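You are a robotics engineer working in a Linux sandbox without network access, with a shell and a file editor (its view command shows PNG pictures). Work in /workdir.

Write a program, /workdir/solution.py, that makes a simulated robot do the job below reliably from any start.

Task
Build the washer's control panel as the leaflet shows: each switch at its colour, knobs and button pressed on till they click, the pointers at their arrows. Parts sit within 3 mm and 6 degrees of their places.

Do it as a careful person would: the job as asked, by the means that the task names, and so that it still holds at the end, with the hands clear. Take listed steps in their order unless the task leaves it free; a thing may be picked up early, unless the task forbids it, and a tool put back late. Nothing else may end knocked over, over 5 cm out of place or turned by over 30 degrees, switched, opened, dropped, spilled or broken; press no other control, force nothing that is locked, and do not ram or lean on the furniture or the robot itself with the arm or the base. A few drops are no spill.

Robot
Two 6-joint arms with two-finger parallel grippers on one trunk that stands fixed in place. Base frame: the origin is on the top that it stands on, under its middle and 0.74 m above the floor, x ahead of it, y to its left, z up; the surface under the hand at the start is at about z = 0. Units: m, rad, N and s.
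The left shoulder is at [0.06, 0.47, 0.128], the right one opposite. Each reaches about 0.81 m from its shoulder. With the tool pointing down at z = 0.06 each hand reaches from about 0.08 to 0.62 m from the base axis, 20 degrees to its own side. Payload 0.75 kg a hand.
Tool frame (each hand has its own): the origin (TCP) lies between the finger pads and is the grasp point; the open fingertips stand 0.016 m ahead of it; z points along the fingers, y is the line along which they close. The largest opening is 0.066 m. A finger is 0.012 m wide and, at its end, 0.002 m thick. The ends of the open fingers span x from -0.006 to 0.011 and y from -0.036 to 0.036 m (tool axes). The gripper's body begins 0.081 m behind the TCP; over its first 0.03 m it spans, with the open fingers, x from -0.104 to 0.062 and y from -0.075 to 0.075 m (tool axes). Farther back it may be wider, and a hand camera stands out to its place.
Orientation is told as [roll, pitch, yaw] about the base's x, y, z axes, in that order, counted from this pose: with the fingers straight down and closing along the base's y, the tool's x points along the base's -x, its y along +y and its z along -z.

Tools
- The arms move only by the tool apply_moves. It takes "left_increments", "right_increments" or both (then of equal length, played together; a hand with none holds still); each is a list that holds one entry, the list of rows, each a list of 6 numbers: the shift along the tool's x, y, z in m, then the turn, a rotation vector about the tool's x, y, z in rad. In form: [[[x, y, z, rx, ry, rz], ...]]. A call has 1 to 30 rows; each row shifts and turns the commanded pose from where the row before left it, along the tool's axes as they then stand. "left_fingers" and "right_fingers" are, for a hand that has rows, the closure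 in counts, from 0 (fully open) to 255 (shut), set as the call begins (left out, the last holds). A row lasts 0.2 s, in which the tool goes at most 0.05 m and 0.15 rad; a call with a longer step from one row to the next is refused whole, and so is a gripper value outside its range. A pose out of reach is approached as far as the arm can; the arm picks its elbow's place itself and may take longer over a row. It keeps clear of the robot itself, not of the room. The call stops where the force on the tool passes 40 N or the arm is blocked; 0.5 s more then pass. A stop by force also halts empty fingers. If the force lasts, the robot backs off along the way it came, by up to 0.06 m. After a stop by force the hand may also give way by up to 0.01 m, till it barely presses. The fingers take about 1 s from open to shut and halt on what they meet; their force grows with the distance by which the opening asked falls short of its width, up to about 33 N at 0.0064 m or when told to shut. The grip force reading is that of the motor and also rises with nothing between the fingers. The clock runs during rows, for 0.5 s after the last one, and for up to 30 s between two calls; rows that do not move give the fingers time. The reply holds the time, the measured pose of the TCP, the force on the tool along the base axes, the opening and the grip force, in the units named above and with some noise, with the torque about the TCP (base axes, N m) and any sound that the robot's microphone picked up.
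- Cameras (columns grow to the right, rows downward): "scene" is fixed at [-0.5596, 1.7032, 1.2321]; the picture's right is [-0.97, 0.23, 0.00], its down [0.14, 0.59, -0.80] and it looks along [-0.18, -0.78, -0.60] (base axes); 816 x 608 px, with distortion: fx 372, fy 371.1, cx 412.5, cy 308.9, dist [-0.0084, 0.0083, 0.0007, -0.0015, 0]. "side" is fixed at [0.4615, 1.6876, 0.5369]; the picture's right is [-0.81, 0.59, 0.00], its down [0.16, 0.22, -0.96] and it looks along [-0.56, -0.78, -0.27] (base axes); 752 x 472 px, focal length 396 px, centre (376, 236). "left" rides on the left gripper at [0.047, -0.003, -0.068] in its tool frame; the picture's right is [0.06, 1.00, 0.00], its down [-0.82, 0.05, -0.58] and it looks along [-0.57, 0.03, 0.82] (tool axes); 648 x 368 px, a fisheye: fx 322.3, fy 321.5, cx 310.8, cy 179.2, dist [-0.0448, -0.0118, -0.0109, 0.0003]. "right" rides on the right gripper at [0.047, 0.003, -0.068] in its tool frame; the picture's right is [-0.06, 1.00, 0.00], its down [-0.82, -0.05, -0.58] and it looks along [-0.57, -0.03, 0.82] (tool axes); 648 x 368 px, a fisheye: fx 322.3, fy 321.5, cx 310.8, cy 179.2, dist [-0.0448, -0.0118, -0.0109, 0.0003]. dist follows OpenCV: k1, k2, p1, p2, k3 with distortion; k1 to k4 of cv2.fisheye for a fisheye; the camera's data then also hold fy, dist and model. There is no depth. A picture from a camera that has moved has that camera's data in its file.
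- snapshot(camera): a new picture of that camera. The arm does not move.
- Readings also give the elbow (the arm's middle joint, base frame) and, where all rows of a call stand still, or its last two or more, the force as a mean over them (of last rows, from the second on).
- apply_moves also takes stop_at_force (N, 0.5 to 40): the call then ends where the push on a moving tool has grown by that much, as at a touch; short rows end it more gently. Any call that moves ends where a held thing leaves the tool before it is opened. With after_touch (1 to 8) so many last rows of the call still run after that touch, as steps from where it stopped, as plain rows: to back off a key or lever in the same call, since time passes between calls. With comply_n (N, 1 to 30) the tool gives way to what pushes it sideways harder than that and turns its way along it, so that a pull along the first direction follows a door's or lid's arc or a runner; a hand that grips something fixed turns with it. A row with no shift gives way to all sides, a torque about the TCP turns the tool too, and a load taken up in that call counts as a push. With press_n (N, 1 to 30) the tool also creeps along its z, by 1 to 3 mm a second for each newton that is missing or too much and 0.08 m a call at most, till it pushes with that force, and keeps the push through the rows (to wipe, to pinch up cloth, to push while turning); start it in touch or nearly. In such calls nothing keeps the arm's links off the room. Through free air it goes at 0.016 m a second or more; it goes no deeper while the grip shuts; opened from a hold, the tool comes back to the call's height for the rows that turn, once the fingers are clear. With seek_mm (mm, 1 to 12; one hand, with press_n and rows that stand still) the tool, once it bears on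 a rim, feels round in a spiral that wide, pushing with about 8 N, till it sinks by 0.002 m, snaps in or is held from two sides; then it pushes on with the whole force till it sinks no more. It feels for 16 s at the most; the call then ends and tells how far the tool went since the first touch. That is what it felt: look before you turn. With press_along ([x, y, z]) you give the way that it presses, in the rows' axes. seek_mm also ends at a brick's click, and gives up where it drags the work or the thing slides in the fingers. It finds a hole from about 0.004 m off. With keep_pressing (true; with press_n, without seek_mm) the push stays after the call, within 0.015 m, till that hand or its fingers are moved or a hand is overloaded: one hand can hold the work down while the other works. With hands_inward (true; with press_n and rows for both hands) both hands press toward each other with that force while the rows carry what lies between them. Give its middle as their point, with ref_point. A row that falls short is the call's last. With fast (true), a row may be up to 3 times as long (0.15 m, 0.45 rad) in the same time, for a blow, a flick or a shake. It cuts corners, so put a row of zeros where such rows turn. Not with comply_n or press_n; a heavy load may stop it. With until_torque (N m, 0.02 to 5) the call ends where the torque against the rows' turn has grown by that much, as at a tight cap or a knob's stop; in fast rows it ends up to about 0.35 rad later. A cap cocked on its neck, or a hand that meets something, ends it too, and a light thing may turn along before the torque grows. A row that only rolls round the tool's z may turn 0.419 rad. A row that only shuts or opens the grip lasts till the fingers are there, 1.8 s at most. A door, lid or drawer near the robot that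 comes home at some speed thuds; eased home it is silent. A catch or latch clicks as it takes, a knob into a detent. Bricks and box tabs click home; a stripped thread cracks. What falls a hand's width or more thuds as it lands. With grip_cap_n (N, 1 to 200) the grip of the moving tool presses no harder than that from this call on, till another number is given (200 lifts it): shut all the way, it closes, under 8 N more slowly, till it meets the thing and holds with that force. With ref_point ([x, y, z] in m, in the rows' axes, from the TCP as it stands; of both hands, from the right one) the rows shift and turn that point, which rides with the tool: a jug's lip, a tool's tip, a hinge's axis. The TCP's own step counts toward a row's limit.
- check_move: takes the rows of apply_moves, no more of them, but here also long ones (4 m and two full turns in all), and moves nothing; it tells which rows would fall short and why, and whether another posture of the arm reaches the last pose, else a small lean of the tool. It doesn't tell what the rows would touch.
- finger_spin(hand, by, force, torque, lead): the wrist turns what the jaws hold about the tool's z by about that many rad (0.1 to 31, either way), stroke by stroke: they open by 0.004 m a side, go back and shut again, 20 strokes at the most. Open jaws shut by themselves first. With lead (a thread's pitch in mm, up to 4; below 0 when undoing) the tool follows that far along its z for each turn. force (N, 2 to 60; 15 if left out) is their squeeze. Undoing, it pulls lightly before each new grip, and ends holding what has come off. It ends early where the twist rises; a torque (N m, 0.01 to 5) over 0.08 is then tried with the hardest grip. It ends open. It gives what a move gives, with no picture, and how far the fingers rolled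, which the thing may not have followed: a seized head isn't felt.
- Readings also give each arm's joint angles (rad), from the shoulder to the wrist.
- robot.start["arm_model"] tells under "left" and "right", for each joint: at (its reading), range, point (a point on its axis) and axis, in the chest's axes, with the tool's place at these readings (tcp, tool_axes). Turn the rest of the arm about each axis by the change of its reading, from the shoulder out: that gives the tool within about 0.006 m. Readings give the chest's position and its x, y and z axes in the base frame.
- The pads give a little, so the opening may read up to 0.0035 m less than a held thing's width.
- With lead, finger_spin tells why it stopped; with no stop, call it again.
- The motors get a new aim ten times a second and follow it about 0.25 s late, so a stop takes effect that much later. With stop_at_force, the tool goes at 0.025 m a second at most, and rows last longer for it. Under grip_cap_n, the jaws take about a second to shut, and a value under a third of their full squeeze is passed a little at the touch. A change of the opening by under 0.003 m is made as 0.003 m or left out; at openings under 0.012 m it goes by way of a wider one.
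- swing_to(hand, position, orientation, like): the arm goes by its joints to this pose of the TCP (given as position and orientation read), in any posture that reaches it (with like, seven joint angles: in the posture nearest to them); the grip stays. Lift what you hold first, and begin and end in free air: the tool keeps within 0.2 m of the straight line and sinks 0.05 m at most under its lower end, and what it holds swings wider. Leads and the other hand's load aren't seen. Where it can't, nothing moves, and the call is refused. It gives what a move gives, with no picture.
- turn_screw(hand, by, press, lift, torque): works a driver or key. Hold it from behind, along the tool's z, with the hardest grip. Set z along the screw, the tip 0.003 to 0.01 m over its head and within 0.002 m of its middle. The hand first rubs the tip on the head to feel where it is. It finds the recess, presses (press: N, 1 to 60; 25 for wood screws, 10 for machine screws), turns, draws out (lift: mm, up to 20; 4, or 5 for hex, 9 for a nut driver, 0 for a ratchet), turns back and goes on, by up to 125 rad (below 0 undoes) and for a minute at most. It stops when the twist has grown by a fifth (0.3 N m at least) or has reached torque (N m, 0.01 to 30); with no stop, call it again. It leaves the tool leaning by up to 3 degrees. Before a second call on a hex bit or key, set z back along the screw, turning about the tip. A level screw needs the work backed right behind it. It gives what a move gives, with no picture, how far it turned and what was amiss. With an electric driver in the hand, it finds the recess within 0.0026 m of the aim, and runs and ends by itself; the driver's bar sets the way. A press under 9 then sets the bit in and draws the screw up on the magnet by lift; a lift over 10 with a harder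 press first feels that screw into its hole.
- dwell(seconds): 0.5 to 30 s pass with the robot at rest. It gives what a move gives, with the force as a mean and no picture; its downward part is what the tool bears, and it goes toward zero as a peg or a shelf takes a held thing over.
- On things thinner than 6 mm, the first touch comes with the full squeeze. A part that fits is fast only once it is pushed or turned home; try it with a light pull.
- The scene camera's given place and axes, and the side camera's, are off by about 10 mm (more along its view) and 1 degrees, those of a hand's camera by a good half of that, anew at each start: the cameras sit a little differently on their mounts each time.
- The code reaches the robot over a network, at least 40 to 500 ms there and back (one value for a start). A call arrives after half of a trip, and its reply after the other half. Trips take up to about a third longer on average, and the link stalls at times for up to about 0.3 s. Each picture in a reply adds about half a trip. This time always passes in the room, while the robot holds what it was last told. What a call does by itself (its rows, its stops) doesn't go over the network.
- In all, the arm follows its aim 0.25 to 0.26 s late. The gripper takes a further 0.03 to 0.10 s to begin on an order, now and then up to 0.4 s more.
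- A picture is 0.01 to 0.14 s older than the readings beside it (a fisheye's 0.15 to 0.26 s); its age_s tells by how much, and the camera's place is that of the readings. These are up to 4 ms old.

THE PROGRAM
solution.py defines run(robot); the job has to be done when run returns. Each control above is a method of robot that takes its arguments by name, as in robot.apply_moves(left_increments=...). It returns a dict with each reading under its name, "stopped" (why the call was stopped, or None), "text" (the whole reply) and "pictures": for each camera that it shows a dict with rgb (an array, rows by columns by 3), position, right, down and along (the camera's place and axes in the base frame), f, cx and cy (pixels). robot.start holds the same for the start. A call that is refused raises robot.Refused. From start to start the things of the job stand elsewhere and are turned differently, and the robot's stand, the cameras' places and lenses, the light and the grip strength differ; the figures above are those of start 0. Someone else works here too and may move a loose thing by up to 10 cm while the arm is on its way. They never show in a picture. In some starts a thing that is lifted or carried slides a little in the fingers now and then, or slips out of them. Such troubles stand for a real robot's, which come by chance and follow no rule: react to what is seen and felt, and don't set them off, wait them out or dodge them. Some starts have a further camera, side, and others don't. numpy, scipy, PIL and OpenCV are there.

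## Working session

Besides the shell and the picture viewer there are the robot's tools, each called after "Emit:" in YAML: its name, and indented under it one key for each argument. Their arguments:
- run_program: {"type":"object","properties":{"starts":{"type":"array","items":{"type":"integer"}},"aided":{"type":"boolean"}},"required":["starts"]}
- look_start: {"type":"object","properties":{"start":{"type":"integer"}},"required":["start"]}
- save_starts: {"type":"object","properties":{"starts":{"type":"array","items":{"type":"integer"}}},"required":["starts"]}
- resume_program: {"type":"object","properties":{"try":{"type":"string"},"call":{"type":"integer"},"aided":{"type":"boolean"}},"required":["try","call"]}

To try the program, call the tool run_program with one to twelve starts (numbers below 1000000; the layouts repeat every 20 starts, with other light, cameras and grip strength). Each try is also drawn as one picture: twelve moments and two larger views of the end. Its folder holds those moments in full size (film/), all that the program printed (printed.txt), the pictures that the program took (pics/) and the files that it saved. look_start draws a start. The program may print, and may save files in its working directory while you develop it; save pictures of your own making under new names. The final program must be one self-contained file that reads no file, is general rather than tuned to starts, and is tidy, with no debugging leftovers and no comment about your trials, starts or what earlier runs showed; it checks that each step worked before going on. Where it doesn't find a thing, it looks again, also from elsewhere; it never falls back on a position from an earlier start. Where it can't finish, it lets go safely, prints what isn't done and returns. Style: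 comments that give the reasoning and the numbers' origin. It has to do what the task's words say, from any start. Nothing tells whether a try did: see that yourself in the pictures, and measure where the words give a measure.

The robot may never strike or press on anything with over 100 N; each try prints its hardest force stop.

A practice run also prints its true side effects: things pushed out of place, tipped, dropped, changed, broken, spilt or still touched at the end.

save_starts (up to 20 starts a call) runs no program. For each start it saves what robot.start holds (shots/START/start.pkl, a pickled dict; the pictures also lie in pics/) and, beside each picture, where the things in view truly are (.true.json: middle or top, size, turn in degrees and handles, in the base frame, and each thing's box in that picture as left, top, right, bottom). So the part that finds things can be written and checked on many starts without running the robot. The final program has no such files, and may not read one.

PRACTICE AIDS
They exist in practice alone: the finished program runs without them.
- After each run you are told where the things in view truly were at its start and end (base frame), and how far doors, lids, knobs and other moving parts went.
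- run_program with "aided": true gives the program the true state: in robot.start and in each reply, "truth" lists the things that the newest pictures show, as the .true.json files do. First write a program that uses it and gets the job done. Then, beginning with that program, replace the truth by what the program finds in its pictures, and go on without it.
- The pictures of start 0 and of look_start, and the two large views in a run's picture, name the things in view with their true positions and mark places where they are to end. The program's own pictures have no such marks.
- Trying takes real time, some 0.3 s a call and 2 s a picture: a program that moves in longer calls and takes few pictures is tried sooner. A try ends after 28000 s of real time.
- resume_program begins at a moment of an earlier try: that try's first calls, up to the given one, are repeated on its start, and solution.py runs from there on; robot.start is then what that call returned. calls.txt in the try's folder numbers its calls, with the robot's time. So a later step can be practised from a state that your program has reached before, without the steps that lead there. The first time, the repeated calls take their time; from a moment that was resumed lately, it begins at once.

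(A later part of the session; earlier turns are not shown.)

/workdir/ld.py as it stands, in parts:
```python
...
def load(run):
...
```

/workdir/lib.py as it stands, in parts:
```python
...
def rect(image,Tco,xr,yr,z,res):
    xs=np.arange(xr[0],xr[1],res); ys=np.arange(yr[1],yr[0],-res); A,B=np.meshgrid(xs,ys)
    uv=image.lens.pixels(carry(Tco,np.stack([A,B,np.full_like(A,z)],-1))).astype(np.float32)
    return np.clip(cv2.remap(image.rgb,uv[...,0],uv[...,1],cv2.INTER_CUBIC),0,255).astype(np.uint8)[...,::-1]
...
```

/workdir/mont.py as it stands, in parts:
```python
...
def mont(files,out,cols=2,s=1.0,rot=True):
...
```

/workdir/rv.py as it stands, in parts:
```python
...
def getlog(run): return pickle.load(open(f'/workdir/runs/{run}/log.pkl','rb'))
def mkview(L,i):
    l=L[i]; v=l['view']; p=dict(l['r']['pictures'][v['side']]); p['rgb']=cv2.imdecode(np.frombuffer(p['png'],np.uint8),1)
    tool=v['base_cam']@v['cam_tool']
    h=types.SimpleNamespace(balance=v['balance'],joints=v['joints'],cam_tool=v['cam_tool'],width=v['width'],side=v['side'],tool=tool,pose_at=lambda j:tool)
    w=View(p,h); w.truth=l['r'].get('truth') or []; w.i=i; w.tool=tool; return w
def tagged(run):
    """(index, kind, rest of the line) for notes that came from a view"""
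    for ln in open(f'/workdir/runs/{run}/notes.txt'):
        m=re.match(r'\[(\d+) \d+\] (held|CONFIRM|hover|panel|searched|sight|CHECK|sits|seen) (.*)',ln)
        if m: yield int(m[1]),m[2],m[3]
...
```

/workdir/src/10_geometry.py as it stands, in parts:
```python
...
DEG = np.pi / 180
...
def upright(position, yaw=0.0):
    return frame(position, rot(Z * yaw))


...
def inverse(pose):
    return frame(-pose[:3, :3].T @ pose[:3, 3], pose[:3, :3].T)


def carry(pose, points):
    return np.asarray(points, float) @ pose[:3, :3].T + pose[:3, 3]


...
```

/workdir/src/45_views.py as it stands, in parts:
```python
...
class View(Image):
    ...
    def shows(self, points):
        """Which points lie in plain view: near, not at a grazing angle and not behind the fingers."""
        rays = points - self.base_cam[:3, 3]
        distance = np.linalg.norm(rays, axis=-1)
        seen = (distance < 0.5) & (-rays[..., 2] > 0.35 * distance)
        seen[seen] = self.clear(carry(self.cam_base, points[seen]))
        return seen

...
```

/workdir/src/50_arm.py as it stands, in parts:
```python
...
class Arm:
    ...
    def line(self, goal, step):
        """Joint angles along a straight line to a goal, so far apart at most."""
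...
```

View /workdir/v/a.png

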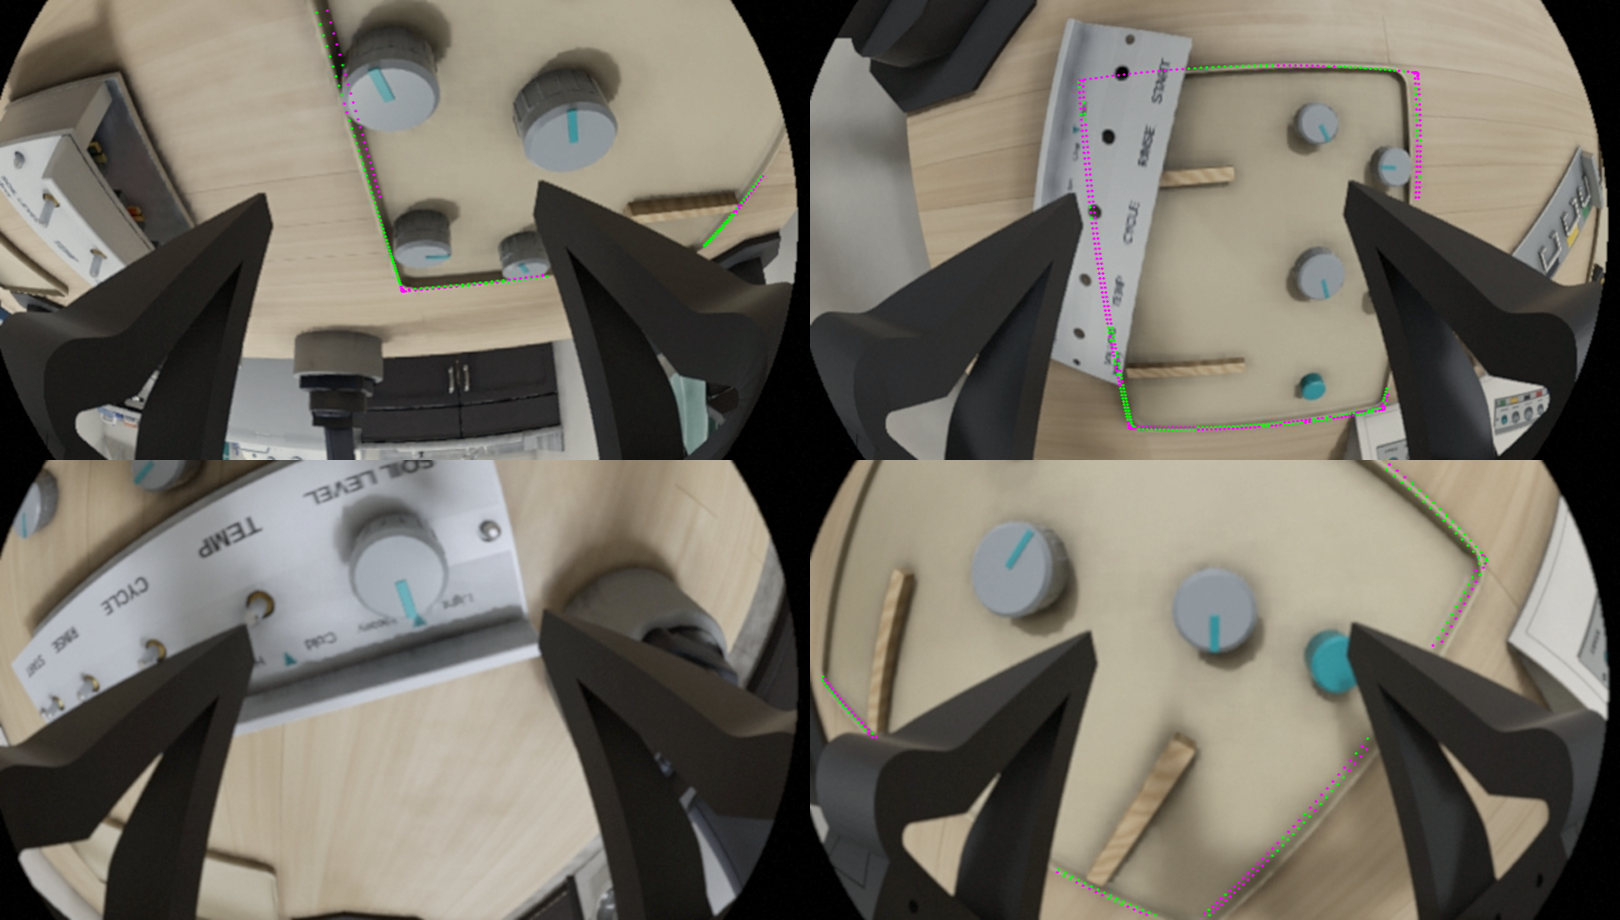

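```bash
cd /workdir && cat > h3.py <<'E'
"""slides in the fingers while in free air"""
from rv import *
for d in sorted(sum([glob.glob(f'runs/{p}*') for p in sys.argv[1:]],[])):
    L=pickle.load(open(d+'/log.pkl','rb')); out=[]; prev={}
    for i,e in enumerate(L):
        r=e['r']
        if 'goal' not in e or not r.get('truth'): 
            if e['name']!='snap' and 'goal' not in e: prev={k:v for k,v in prev.items() if r.get(k+'_gripper_force',0)>8}
            continue
        side,pose,tool,step,free,_=e['goal']; w=r[side+'_gripper_width']
        if r[side+'_gripper_force']<8 or w<0.002: prev.pop(side,None); continue
        T=[t for t in r['truth'] if any(k in t['name'] for k in('switch','knob','button','fascia')) and 'tray' not in t['name']]
        T=[t for t in T if ('fascia' in t['name'])==(w<0.008)] if not 0.008<w<0.014 else []
        if not T: continue
        t=min(T,key=lambda t:np.linalg.norm(np.array(t['centre'])-tool[:3,3]))
        c=np.array(t['centre']); rel=(c-tool[:3,3])
        if np.linalg.norm(rel)>0.07: continue
        rel=carry(inverse(tool),c); cur=(t['name'],rel,t['tilt'],c[2],i)
        if side in prev and prev[side][0]==t['name']:
            dd=(rel-prev[side][1])*1e3
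            if (np.linalg.norm(dd)>3 or abs(t['tilt']-prev[side][2])>3) and min(c[2],prev[side][3])>0.058: out.append(f"  {i} {t['name']} d={dd.round(1)} tilt {prev[side][2]}->{t['tilt']} z {prev[side][3]}->{c[2]} w {w*1e3:.1f} F {r[side+'_gripper_force']}")
        prev[side]=cur
    print(d); print('\n'.join(out))
E
python3 h3.py 007 008 | grep -v '^$'
```

```text
runs/007_start101
  83 blue switch d=[-0.3 -0.4 -1. ] tilt 0->25 z 0.096->0.1 w 22.9 F 29.8
  84 blue switch d=[-0.8  3.5 -0.7] tilt 25->25 z 0.1->0.101 w 22.9 F 30.1
  85 blue switch d=[0.8 1.  1.7] tilt 25->1 z 0.101->0.099 w 22.9 F 29.7
  151 red switch d=[ 1.7 -4.3  0.8] tilt 0->1 z 0.1->0.099 w 22.9 F 30.1
  204 black switch d=[ 1.4 -4.4  0.6] tilt 0->1 z 0.098->0.098 w 22.9 F 29.7
  239 yellow switch d=[-1.6  4.7  1.2] tilt 0->1 z 0.1->0.098 w 22.9 F 30.0
  273 green switch d=[-3.6 -0.8  1.3] tilt 0->0 z 0.099->0.098 w 22.9 F 29.9
  320 printed fascia d=[-1.4  1.8 -0.6] tilt 1->17 z 0.094->0.094 w 5.3 F 29.4
  322 printed fascia d=[ 0.3 -5.5  0.5] tilt 17->17 z 0.094->0.088 w 5.3 F 29.7
  323 printed fascia d=[0.9 1.  0.8] tilt 17->0 z 0.088->0.092 w 5.3 F 29.7
  377 small knob d=[-0.7 -0.7 -0.1] tilt 0->26 z 0.089->0.087 w 27.6 F 29.9
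  379 small knob d=[ 0.2  5.1 -0.8] tilt 26->25 z 0.087->0.088 w 27.6 F 29.5
  380 small knob d=[0.5 0.5 0.4] tilt 25->1 z 0.088->0.091 w 27.6 F 30.1
  489 large knob d=[ 1.6 -2.   1.6] tilt 0->4 z 0.09->0.091 w 35.8 F 29.7
runs/007_start104
  69 blue switch d=[-2.7 -2.8 -1.5] tilt 0->1 z 0.094->0.101 w 23.0 F 27.7
  70 blue switch d=[-2.8  6.7  0.1] tilt 1->1 z 0.101->0.101 w 23.0 F 27.6
  112 red switch d=[-3.4  4.8 -0.6] tilt 0->0 z 0.095->0.1 w 23.0 F 27.8
  152 black switch d=[-3.8 -4.6 -0.4] tilt 0->2 z 0.099->0.101 w 23.0 F 28.4
  210 yellow switch d=[-2.7  4.2 -0.3] tilt 0->0 z 0.098->0.101 w 23.0 F 28.2
  250 green switch d=[-3.1  1.  -0.4] tilt 0->1 z 0.098->0.099 w 23.0 F 28.5
  375 small knob d=[-4.8  0.6 -0.1] tilt 1->0 z 0.09->0.094 w 28.1 F 27.5
  427 small knob d=[-5.3 -2.3 -0.2] tilt 0->1 z 0.091->0.091 w 28.1 F 28.0
  488 large knob d=[-6.3 -0.   0.3] tilt 0->1 z 0.088->0.086 w 35.6 F 27.5
  534 small knob d=[ 0.9  4.2 -0.8] tilt 0->1 z 0.086->0.089 w 27.7 F 28.5
  591 start button d=[2.4 0.5 1.7] tilt 0->1 z 0.094->0.088 w 20.9 F 28.4
runs/007_start107
  120 blue switch d=[ 3.5 -0.9  1.7] tilt 1->1 z 0.097->0.103 w 22.9 F 26.5
  168 red switch d=[ 3.1 -5.7  1.2] tilt 0->1 z 0.099->0.1 w 22.9 F 27.7
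  203 black switch d=[ 4.5 -0.8  0.3] tilt 0->1 z 0.095->0.1 w 22.9 F 27.1
  241 yellow switch d=[ 3.  -1.1  0.7] tilt 0->1 z 0.101->0.098 w 22.9 F 26.9
  368 green switch d=[-1.2 -9.2  0. ] tilt 1->1 z 0.096->0.098 w 22.9 F 26.7
  412 printed fascia d=[ 2.2  1.1 -0.3] tilt 7->1 z 0.088->0.093 w 5.3 F 27.2
  413 printed fascia d=[ 1.1  5.5 -0.8] tilt 1->1 z 0.093->0.094 w 5.3 F 27.0
  507 small knob d=[-0.  -0.8 -2.1] tilt 0->9 z 0.088->0.09 w 27.5 F 26.8
  508 small knob d=[ 5.6 -1.8  0.3] tilt 9->8 z 0.09->0.09 w 27.5 F 26.6
  509 small knob d=[ 0.8  1.2 -0.4] tilt 8->1 z 0.09->0.088 w 27.5 F 27.2
  553 large knob d=[ 5.6 -4.5 -2.3] tilt 0->1 z 0.087->0.089 w 35.9 F 26.3
  632 small knob d=[6.3 1.7 0.1] tilt 0->0 z 0.09->0.09 w 27.9 F 26.5
  673 start button d=[ 1.  -0.5 -1.4] tilt 1->16 z 0.089->0.091 w 20.8 F 27.1
  674 start button d=[-5.3 -5.  -0.4] tilt 16->15 z 0.091->0.091 w 20.8 F 27.4
  675 start button d=[ 1.1 -0.5 -0.8] tilt 15->2 z 0.091->0.095 w 20.8 F 26.8
  678 start button d=[0.6 0.7 0.3] tilt 2->9 z 0.073->0.069 w 20.8 F 27.3
runs/007_start108
  67 blue switch d=[-5.1 -0.9  1.6] tilt 0->1 z 0.1->0.103 w 22.7 F 33.1
  100 red switch d=[-2.7  0.4  1.4] tilt 0->0 z 0.1->0.101 w 22.7 F 32.7
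  133 black switch d=[-1.9  1.5  2.3] tilt 0->0 z 0.1->0.098 w 22.7 F 32.8
  266 yellow switch d=[ 2.1 -5.4  2.2] tilt 0->1 z 0.1->0.099 w 22.7 F 33.1
  307 green switch d=[ 3.8 -1.1  0.1] tilt 1->1 z 0.096->0.098 w 22.7 F 32.8
  394 printed fascia d=[1.1 4.1 0.3] tilt 1->1 z 0.093->0.093 w 5.1 F 33.1
  446 small knob d=[-0.1  3.4  0.5] tilt 0->0 z 0.09->0.087 w 27.5 F 33.1
  499 small knob d=[-1.  -5.1  0.1] tilt 0->1 z 0.089->0.088 w 28.1 F 33.0
  540 large knob d=[-4.1  3.  -1.1] tilt 0->1 z 0.088->0.088 w 35.9 F 33.2
  543 large knob d=[-0.3 -0.3 -0.3] tilt 1->5 z 0.07->0.066 w 35.9 F 33.0
  608 small knob d=[-3.8  0.8  1.3] tilt 0->1 z 0.09->0.085 w 27.8 F 33.2
  671 start button d=[-2.7 -2.5 -0.6] tilt 1->1 z 0.091->0.094 w 20.5 F 33.3
runs/007_start113
  75 blue switch d=[-3.9  0.7 -0.6] tilt 0->1 z 0.096->0.098 w 22.7 F 33.1
  76 blue switch d=[ 6.4  2.9 -0.6] tilt 1->1 z 0.098->0.099 w 22.7 F 32.6
  156 black switch d=[-1.3  0.9 -0.6] tilt 0->9 z 0.097->0.099 w 22.7 F 33.0
  157 black switch d=[6.  2.2 0.3] tilt 9->9 z 0.099->0.098 w 22.7 F 33.3
  158 black switch d=[ 0.2 -0.6  0.5] tilt 9->1 z 0.098->0.1 w 22.7 F 33.2
  193 yellow switch d=[-7.6 -0.6 -0.9] tilt 0->1 z 0.098->0.1 w 22.7 F 33.1
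  228 green switch d=[ 0.4  0.1 -0.7] tilt 0->18 z 0.097->0.097 w 22.7 F 32.7
  229 green switch d=[-4.8  4.9  0. ] tilt 18->18 z 0.097->0.097 w 22.7 F 33.1
  230 green switch d=[-0.  -0.6 -0.6] tilt 18->1 z 0.097->0.098 w 22.7 F 33.1
  450 small knob d=[-3.4  1.6  0.9] tilt 0->0 z 0.091->0.087 w 27.6 F 33.0
  453 small knob d=[-0.1 -0.3 -0.4] tilt 0->4 z 0.071->0.069 w 27.6 F 32.7
  495 small knob d=[ 2.6 -6.6  0.2] tilt 0->0 z 0.09->0.089 w 27.8 F 33.1
runs/007_start115
  67 blue switch d=[-4.7 -0.6 -1.3] tilt 0->1 z 0.098->0.1 w 22.9 F 27.2
  68 blue switch d=[-5.  10.   0.4] tilt 1->0 z 0.1->0.1 w 22.9 F 27.2
  142 black switch d=[3.4 1.5 1.7] tilt 0->9 z 0.098->0.101 w 22.9 F 27.2
  144 black switch d=[ 6.1 -8.  -0.3] tilt 9->9 z 0.101->0.1 w 22.9 F 27.5
  145 black switch d=[ 0.6 -1.1 -0.6] tilt 9->1 z 0.1->0.101 w 22.9 F 26.8
  180 yellow switch d=[-2.9 -0.8  2.2] tilt 0->1 z 0.097->0.096 w 22.9 F 26.5
  181 yellow switch d=[-3.8 -2.   0.1] tilt 1->0 z 0.096->0.094 w 22.9 F 27.2
  224 green switch d=[1.  0.9 0.4] tilt 0->8 z 0.097->0.099 w 22.9 F 26.8
  226 green switch d=[ 5.3 -7.9  0. ] tilt 8->9 z 0.099->0.098 w 22.9 F 27.0
  227 green switch d=[ 0.6 -2.3  4.4] tilt 9->1 z 0.098->0.093 w 22.9 F 27.3
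  347 printed fascia d=[ 0.2 -6.1  1.8] tilt 0->9 z 0.093->0.094 w 5.3 F 26.8
  348 printed fascia d=[12.4 -7.1  6.5] tilt 9->9 z 0.094->0.084 w 5.3 F 27.0
  349 printed fascia d=[-2.   2.2  0.9] tilt 9->1 z 0.084->0.085 w 5.3 F 27.4
  352 printed fascia d=[ 0.3 -0.4  0.1] tilt 0->6 z 0.068->0.064 w 5.3 F 26.8
runs/008_start122
  116 blue switch d=[ 2.8  1.1 -0.1] tilt 0->1 z 0.1->0.097 w 22.8 F 27.9
  153 red switch d=[-0.5 -3.1  0.1] tilt 0->0 z 0.101->0.096 w 22.8 F 27.8
  247 yellow switch d=[-0.8  3.1 -0.9] tilt 0->1 z 0.099->0.099 w 23.1 F 28.1
  285 green switch d=[-2.7  2.6 -1.2] tilt 0->0 z 0.099->0.1 w 22.8 F 28.2
  373 printed fascia d=[-3.1  0.9  0.7] tilt 0->1 z 0.093->0.095 w 5.4 F 28.4
  414 small knob d=[ 0.3 -3.1 -0.7] tilt 0->0 z 0.089->0.094 w 28.2 F 28.3
  452 small knob d=[-0.8 -0.6 -0.8] tilt 0->10 z 0.093->0.093 w 27.5 F 27.4
  454 small knob d=[-1.9 -1.2  0.4] tilt 10->1 z 0.093->0.093 w 27.5 F 28.3
  538 small knob d=[-2.7 -2.6  0.5] tilt 0->1 z 0.093->0.094 w 28.2 F 28.1
  623 start button d=[-0.2  0.   0.1] tilt 3->8 z 0.075->0.067 w 20.7 F 27.6
runs/008_start125
  69 blue switch d=[ 8.  -5.2 -0. ] tilt 0->2 z 0.099->0.102 w 22.8 F 33.0
  110 red switch d=[-6.9  4.3 -0.1] tilt 0->1 z 0.1->0.102 w 22.8 F 33.0
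  145 black switch d=[-5.1  3.9  0.2] tilt 1->1 z 0.099->0.1 w 22.8 F 33.3
  180 yellow switch d=[-3.2 -2.8 -0.1] tilt 0->1 z 0.099->0.099 w 22.8 F 33.1
  181 yellow switch d=[ 3.2 13.1  0.3] tilt 1->1 z 0.099->0.1 w 22.8 F 32.1
  182 yellow switch d=[ 2.1 -2.4 -0.2] tilt 1->1 z 0.1->0.102 w 22.8 F 32.9
  223 green switch d=[ 3.3 -3.4 -0.3] tilt 0->1 z 0.1->0.101 w 22.8 F 32.3
  313 printed fascia d=[13.4 -2.2  0.1] tilt 1->1 z 0.093->0.087 w 5.2 F 33.0
  351 small knob d=[-5.8 -0.8 -1.9] tilt 0->1 z 0.095->0.095 w 28.0 F 33.0
  394 small knob d=[-7.7 -1.2 -2.2] tilt 0->0 z 0.094->0.093 w 28.0 F 33.3
  439 large knob d=[ -9.4 -11.   -3.5] tilt 0->1 z 0.093->0.092 w 35.8 F 32.9
  484 small knob d=[4.9 0.5 2.2] tilt 1->0 z 0.095->0.095 w 27.6 F 33.2
  535 start button d=[-0.1  0.3 -0.3] tilt 0->8 z 0.096->0.095 w 20.4 F 32.5
  537 start button d=[  4.7 -13.6   0.3] tilt 8->8 z 0.095->0.096 w 20.3 F 32.9
  538 start button d=[3.  0.6 0.7] tilt 8->1 z 0.096->0.094 w 20.3 F 32.7
runs/008_start127
  121 blue switch d=[ 2.7 -1.3  0.6] tilt 0->1 z 0.098->0.1 w 22.9 F 31.4
  156 red switch d=[ 3.3 -4.3  0.7] tilt 0->1 z 0.1->0.099 w 22.9 F 31.6
  232 yellow switch d=[ 2.9 -1.2  1.2] tilt 0->2 z 0.103->0.103 w 22.9 F 30.7
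  274 green switch d=[-1.3 -8.1 -0.2] tilt 0->1 z 0.1->0.1 w 22.9 F 31.0
  346 printed fascia d=[2.2 1.4 0.1] tilt 6->1 z 0.089->0.091 w 5.2 F 30.8
  347 printed fascia d=[0.2 5.2 0.3] tilt 1->1 z 0.091->0.092 w 5.2 F 31.2
  458 small knob d=[-4.9  3.4 -1.3] tilt 0->0 z 0.094->0.093 w 28.1 F 30.9
  544 large knob d=[ 4.6 -4.  -0.8] tilt 0->1 z 0.091->0.089 w 35.8 F 31.1
  588 small knob d=[-7.  -0.5  0.4] tilt 0->0 z 0.094->0.09 w 27.5 F 31.2
  636 start button d=[ 0.   0.  -1.3] tilt 0->23 z 0.092->0.091 w 21.1 F 30.8
  637 start button d=[-3.5 -6.2 -0. ] tilt 23->23 z 0.091->0.094 w 21.1 F 31.2
  638 start button d=[ 1.1 -0.3 -0.4] tilt 23->1 z 0.094->0.097 w 21.1 F 31.0
runs/008_start128
  69 blue switch d=[-4.1 -1.   4. ] tilt 1->0 z 0.1->0.101 w 22.9 F 33.0
  104 red switch d=[-3.3 -0.8  1.6] tilt 0->1 z 0.103->0.102 w 22.9 F 32.5
  190 yellow switch d=[ 2.8 -5.7  1.7] tilt 0->0 z 0.102->0.103 w 22.9 F 33.2
  231 green switch d=[ 4.  -2.4  4. ] tilt 0->1 z 0.1->0.096 w 22.9 F 33.7
  232 green switch d=[-1.2  1.3  8.1] tilt 1->0 z 0.096->0.09 w 22.9 F 33.3
  311 printed fascia d=[ 0.9  5.4 -0.3] tilt 0->1 z 0.093->0.09 w 5.2 F 33.2
  349 small knob d=[-0.4  3.3 -0.1] tilt 0->1 z 0.091->0.091 w 27.5 F 33.4
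  413 small knob d=[-3.5  3.2 -0.6] tilt 0->0 z 0.093->0.092 w 28.1 F 33.1
  511 large knob d=[-2.6  4.2 -0.9] tilt 0->1 z 0.09->0.091 w 36.0 F 33.6
  560 small knob d=[-2.8  4.2 -0.1] tilt 0->1 z 0.09->0.09 w 28.1 F 33.2
  609 start button d=[-3.4 -4.  -0.7] tilt 1->1 z 0.094->0.095 w 19.7 F 33.2
runs/008_start130
  73 blue switch d=[-2.3  2.4  0.2] tilt 0->1 z 0.099->0.1 w 22.7 F 32.8
  74 blue switch d=[ 3.   0.9 -0.3] tilt 1->0 z 0.1->0.099 w 22.7 F 32.1
  118 red switch d=[ 1.8  2.8 -0.3] tilt 0->0 z 0.099->0.102 w 22.7 F 33.3
  219 yellow switch d=[-2.6  2.1 -0.8] tilt 0->1 z 0.1->0.101 w 22.7 F 32.5
  253 green switch d=[1.8 2.5 0.3] tilt 0->0 z 0.102->0.1 w 22.7 F 32.6
runs/008_start131
  109 red switch d=[-4.5  0.8  2.7] tilt 0->2 z 0.1->0.101 w 23.1 F 24.4
  197 yellow switch d=[-1.1 -3.9 -0.6] tilt 0->8 z 0.098->0.129 w 23.1 F 24.2
  198 yellow switch d=[-3.3  0.3 -0.2] tilt 8->1 z 0.129->0.101 w 23.1 F 24.5
  241 green switch d=[-3.8 -1.4  3.2] tilt 0->1 z 0.099->0.099 w 23.1 F 24.2
  615 start button d=[ 0.1  0.6 -0.4] tilt 1->7 z 0.074->0.073 w 20.1 F 23.8
runs/008_start132
  82 blue switch d=[ 7.5 -3.4  2.2] tilt 0->1 z 0.099->0.099 w 22.8 F 32.7
  115 red switch d=[2.7 3.  0.6] tilt 0->1 z 0.103->0.099 w 22.8 F 33.5
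  153 black switch d=[ 6.8 -1.7  0.9] tilt 0->1 z 0.097->0.097 w 22.8 F 33.5
  201 yellow switch d=[ 7.2 -5.8  0.1] tilt 0->0 z 0.101->0.101 w 22.8 F 32.9
  236 green switch d=[ 4.7 -1.8 -0.9] tilt 0->1 z 0.102->0.099 w 22.8 F 32.5
  357 small knob d=[-1.6  7.8  0.4] tilt 0->0 z 0.092->0.092 w 27.6 F 33.3
  425 small knob d=[-5.6 -0.6 -0.1] tilt 0->0 z 0.091->0.094 w 27.9 F 33.1
  467 large knob d=[-3.4 -3.5  0.5] tilt 0->0 z 0.09->0.092 w 35.4 F 32.7
  525 small knob d=[ 0.1 -4.4  1. ] tilt 0->1 z 0.088->0.091 w 27.6 F 32.7
runs/008_start133
  74 blue switch d=[-3.4  0.8 -1.6] tilt 0->1 z 0.096->0.101 w 22.8 F 33.3
  75 blue switch d=[6.4 3.5 0.6] tilt 1->1 z 0.101->0.1 w 22.8 F 33.1
  154 black switch d=[-0.6  0.9 -0.2] tilt 0->9 z 0.098->0.098 w 22.8 F 33.1
  155 black switch d=[ 6.6  2.6 -0.7] tilt 9->9 z 0.098->0.1 w 22.8 F 33.2
  156 black switch d=[0.1 0.3 0.8] tilt 9->0 z 0.1->0.103 w 22.8 F 32.7
  198 yellow switch d=[-7.6 -2.8 -1.9] tilt 0->1 z 0.101->0.102 w 22.8 F 32.4
  237 green switch d=[0.1 0.6 2.4] tilt 0->16 z 0.101->0.096 w 22.8 F 33.2
  238 green switch d=[-5.5  4.7  0.8] tilt 16->16 z 0.096->0.096 w 22.8 F 33.2
  239 green switch d=[-0.4  0.6 -1.8] tilt 16->1 z 0.096->0.098 w 22.8 F 33.2
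  410 small knob d=[ 4.2 -6.3  0.1] tilt 1->1 z 0.094->0.093 w 27.8 F 32.9
  453 small knob d=[-3.3  2.1  0.9] tilt 0->1 z 0.092->0.093 w 27.6 F 33.2
  497 large knob d=[-2.4 -7.4  1.2] tilt 0->1 z 0.092->0.093 w 36.0 F 33.0
  541 small knob d=[0.9 0.7 1.1] tilt 0->17 z 0.091->0.092 w 27.6 F 32.1
  543 small knob d=[ 5.6 -3.5 -0.9] tilt 17->17 z 0.092->0.094 w 27.6 F 33.3
  544 small knob d=[0.4 0.4 1.7] tilt 17->1 z 0.094->0.093 w 27.6 F 32.8
runs/008_start134
  330 printed fascia d=[-0.2  0.3  1.2] tilt 10->1 z 0.091->0.094 w 5.2 F 33.1
  371 small knob d=[ 3.1 -0.8 -0.5] tilt 3->2 z 0.087->0.086 w 27.6 F 33.4
runs/008_start137
  93 blue switch d=[-2.8  0.8  1.2] tilt 0->2 z 0.103->0.104 w 22.7 F 27.0
  215 yellow switch d=[-3.4  0.8  2.8] tilt 0->1 z 0.104->0.101 w 22.7 F 26.8
  252 green switch d=[-1.9  0.   2.5] tilt 0->0 z 0.103->0.099 w 22.7 F 26.6
  378 printed fascia d=[ 0.9  0.5 -1. ] tilt 0->9 z 0.091->0.094 w 5.3 F 27.1
  379 printed fascia d=[-2.3  3.8  0.2] tilt 9->9 z 0.094->0.092 w 5.3 F 26.9
  380 printed fascia d=[ 2.2 -2.2 -0.5] tilt 9->0 z 0.092->0.095 w 5.3 F 27.1
  422 small knob d=[ 4.1 -5.   0.5] tilt 1->0 z 0.093->0.095 w 28.0 F 27.5
  423 small knob d=[ 1.6  2.6 -0.3] tilt 0->1 z 0.095->0.093 w 28.0 F 27.2
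  488 small knob d=[-1.1 -5.9 -1. ] tilt 0->0 z 0.091->0.094 w 28.0 F 26.9
  578 small knob d=[-2.7  1.9  0.3] tilt 1->1 z 0.093->0.096 w 27.6 F 27.2
runs/008_start138
  94 blue switch d=[ 6.7 -6.3  2.1] tilt 0->1 z 0.104->0.102 w 22.7 F 33.1
  157 red switch d=[ 3.1 -6.3  0.2] tilt 0->1 z 0.099->0.098 w 22.7 F 32.8
  212 black switch d=[ 1.  -5.3 -0. ] tilt 0->1 z 0.101->0.102 w 22.7 F 33.1
  252 yellow switch d=[ 2.8 -4.2  0.4] tilt 1->1 z 0.102->0.098 w 22.7 F 32.9
  291 green switch d=[-0.2 -3.7  0.5] tilt 0->1 z 0.1->0.098 w 22.7 F 32.8
  354 printed fascia d=[-0.9  1.3 -0.7] tilt 1->10 z 0.096->0.094 w 5.3 F 33.8
  355 printed fascia d=[-4.9 -0.1  0.3] tilt 10->10 z 0.094->0.09 w 5.3 F 32.6
  356 printed fascia d=[ 0.2  2.  -0.7] tilt 10->1 z 0.09->0.096 w 5.3 F 32.6
  504 large knob d=[-2.5  4.4 -0.2] tilt 0->1 z 0.094->0.095 w 36.1 F 32.4
  553 small knob d=[ 3.7  0.5 -1.8] tilt 0->1 z 0.09->0.091 w 27.4 F 33.6
  619 start button d=[-0.9  1.7  0. ] tilt 0->26 z 0.091->0.097 w 20.4 F 33.2
  620 start button d=[ 4.5  3.  -0.6] tilt 26->26 z 0.097->0.094 w 20.4 F 33.4
  621 start button d=[-1.8 -2.8 -0.6] tilt 26->1 z 0.094->0.094 w 20.4 F 33.1
runs/008_start139
  66 blue switch d=[ 7.1  7.6 -0.8] tilt 0->0 z 0.098->0.099 w 22.8 F 33.0
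  105 red switch d=[ 9.3  6.8 -1.3] tilt 0->1 z 0.098->0.098 w 22.8 F 33.1
  145 black switch d=[ 4.4 -7.3 -0.3] tilt 0->1 z 0.099->0.099 w 22.8 F 32.6
  220 yellow switch d=[12.9 -6.2 -0.9] tilt 0->0 z 0.098->0.099 w 22.8 F 32.7
  258 green switch d=[ 4.8 -8.6 -0. ] tilt 0->1 z 0.098->0.102 w 22.8 F 32.8
  374 printed fascia d=[-0.9 -4.8 -2.9] tilt 0->17 z 0.092->0.093 w 5.3 F 33.2
  376 printed fascia d=[13.2  1.4  0.3] tilt 17->17 z 0.093->0.097 w 5.3 F 32.8
  377 printed fascia d=[-0.4  4.8 -2.7] tilt 17->1 z 0.097->0.094 w 5.3 F 32.5
  421 small knob d=[-1.4 12.3  0. ] tilt 1->1 z 0.093->0.092 w 27.6 F 33.6
  422 small knob d=[-4.2  0.8 -1.2] tilt 1->1 z 0.092->0.09 w 27.6 F 33.1
  464 small knob d=[ 7.  -8.2 -0.2] tilt 1->1 z 0.091->0.093 w 27.6 F 33.0
  465 small knob d=[0.5 3.8 0.3] tilt 1->1 z 0.093->0.093 w 27.6 F 32.8
  528 large knob d=[-2.8  2.3  0.9] tilt 0->1 z 0.088->0.089 w 35.5 F 33.0
  577 small knob d=[-3.9 -8.4 -0.6] tilt 0->1 z 0.092->0.093 w 27.6 F 33.3
  696 start button d=[ 1.  -3.2  0.4] tilt 0->1 z 0.092->0.1 w 20.6 F 33.2
```

```bash
cd /workdir && grep -h "\] held" runs/008*/notes.txt | grep -v "tilt[012] " | cut -c1-150; echo; grep "\] held" runs/008*/notes.txt | python3 -c "
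import sys,re
for l in sys.stdin:
    o=[float(x) for x in re.findall(r'\[([^\[\]]*)\]',l)[-1].split()]
    if abs(o[3])>2 or abs(o[4])>2.6 or abs(o[2])>3.5 or abs(o[5])>3: print(l.strip().replace('runs/008_start','').replace('/notes.txt','')[:150])"; echo; grep -c "\] held" runs/008*/notes.txt | tr '\n' ' ' | sed 's/runs.008_start//g;s/.notes.txt//g'
```

```text
[622 1092] held button w0.64 n74 [330   1  68] 27 err [ -0.9  -1.6   1.9  -4.7   4.6 100.7] tilt3 [-1.3  0.1  1.8  0.3  6.   1.2]
[119 248] held red switch w0.71 n84 [320  99  27] -147 err [-0.7 -2.9 -0.6  0.   0.2 -0.3] tilt3 [-0.1 -0.  -0.1  0.1 -3.2 -0.1]
[630 1226] held small knob w0.74 n112 [335 -22  63] -1 err [-2.5 -0.4  1.2 -1.8  1.7 -0.3] tilt3 [-1.2 -1.3  1.5 -3.8  4.  -0.2]

122:[212 414] held black switch w0.57 n70 [333  31  27] 33 err [ 1.   0.9  0.   0.3 -3.   0.6] tilt1 [-1.   0.4 -0.6  0.4 -3.   0.3]
122:[622 1092] held button w0.64 n74 [330   1  68] 27 err [ -0.9  -1.6   1.9  -4.7   4.6 100.7] tilt3 [-1.3  0.1  1.8  0.3  6.   1.2]
128:[106 230] held red switch w0.73 n85 [318 101  29] -147 err [ 1.1 -2.  -1.6 -0.2 -3.2 -0.4] tilt0 [-0.1 -0.  -0.1  0.1 -3.2  0.1]
128:[119 248] held red switch w0.71 n84 [320  99  27] -147 err [-0.7 -2.9 -0.6  0.   0.2 -0.3] tilt3 [-0.1 -0.  -0.1  0.1 -3.2 -0.1]
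128:[192 372] held yellow switch w0.68 n81 [223  41  29] -147 err [ 1.1 -2.1  0.5 -0.3 -3.6  0.1] tilt1 [-0.2 -0.  -0.  -0.3 -3.5 -0.1]
128:[234 442] held green switch w0.46 n53 [186  15  24] -147 err [ 2.1 -2.9  3.8 -0.1  1.3 -0.4] tilt0 [ 0.6 -0.4 -7.  -0.3  1.5 -0.1]
131:[111 233] held red switch w0.78 n89 [307 117  27] -45 err [-0.5  1.7 -0.4  0.1 -1.7 -0.4] tilt2 [ 0.2 -0.1 -5.5 -0.1 -1.3  0.1]
131:[200 379] held yellow switch w0.78 n99 [385  40  31] -45 err [-2.4  0.5 -0.6 -0.1  3.4  0.2] tilt1 [-1.  -0.2  0.8 -0.3  3.3  0.4]
131:[493 876] held large knob w0.70 n115 [258 -24  63] 2 err [-1.1  1.1 -0.5  0.  -0.1 -0.3] tilt1 [-0.6  0.6  0.   0.4 -0.1 -8.1]
131:[513 904] held large knob w0.73 n119 [260 -22  64] 9 err [-0.8  1.  -0.3  0.1  0.2  0.2] tilt1 [-0.6  0.6  0.1  0.3 -0.1 -8.2]
131:[528 924] held large knob w0.71 n116 [259 -23  39] 10 err [-1.7  1.5 -0.4  0.3 -0.7  0.5] tilt0 [-0.6  0.6  0.2  0.3 -0.1 -8.3]
131:[614 1058] held button w0.72 n79 [356  -8  65] 9 err [ 0.1 -1.9 -0.9 -6.1  2.  85.1] tilt1 [-1.6 -1.5  0.4 -2.8  5.3 -0.4]
134:[73 177] held blue switch w0.75 n96 [415  35  28] 129 err [ 0.7 -0.8 -0.5  0.1 -3.1  0.1] tilt1 [-0.7  0.  -1.5  0.6 -2.8  0.1]
134:[113 244] held red switch w0.60 n72 [382  79  28] 130 err [ 0.8 -1.3 -0.2 -0.1 -3.5  0.5] tilt1 [ 1.2 -0.1 -0.1  0.2 -3.4  0.2]
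137:[611 1196] held small knob w0.74 n115 [335 -23  65] -1 err [-2.6 -0.   1.7 -1.2  1.2 -0.8] tilt2 [-0.8 -0.9  1.4 -2.3  2.6 -0.3]
137:[630 1226] held small knob w0.74 n112 [335 -22  63] -1 err [-2.5 -0.4  1.2 -1.8  1.7 -0.3] tilt3 [-1.2 -1.3  1.5 -3.8  4.  -0.2]
137:[651 1258] held small knob w0.80 n120 [335 -23  40] -1 err [-2.2  0.6  0.8 -0.4 -0.6 -1. ] tilt1 [-1.2 -1.3  1.5 -3.9  4.1 -0.3]

122:15 125:15 127:19 128:21 130:21 131:18 132:18 133:18 134:9 137:20 138:20 139:17 
```

```bash
cd /workdir && cat > b3.py <<'E'
from rv import *
# rectified views of the knob tray at the sticks' height, and the upside-down knob
ims=[]
for run,i in [('008_start125',None),('008_start139',None),('008_start122',None)]:
    L=getlog(run)
    idx=[j for j,l in enumerate(L) if 'view' in l and l['view']['side']=='right']
    best=None
    for j in [j for j,k,r in tagged(run) if k=='hover' and ('knob' in r or 'button' in r)]:
        v=mkview(L,j); t=[t for t in v.truth if 'knob tray' in t['name']]
        if not t: continue
        P=upright([*t[0]['centre'][:2],0],(t[0]['yaw']+90)*DEG)
        g=np.array([[x,y,.014] for x in(-.1,.1) for y in np.arange(-.12,.02,.02)]); n=v.shows(carry(P,g)).sum()
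        if best is None or n>best[0]: best=(n,v,P)
    n,v,P=best
    im=rect(v,v.cam_base@P,(-.17,.17),(-.14,.14),.014,0.0006).copy()
    for x in range(-160,161,20): cv2.line(im,(int((x+170)/.6),0),(int((x+170)/.6),8 if x%100 else 20),(0,0,255),1)
    for y in range(-120,121,20): cv2.line(im,(0,int((140-y)/.6)),(8 if y%100 else 20,int((140-y)/.6)),(0,0,255),1)
    ims.append(im)
mont(ims,'v/a.png',3,1,False)
E
python3 b3.py
```

```text
(no output)
```

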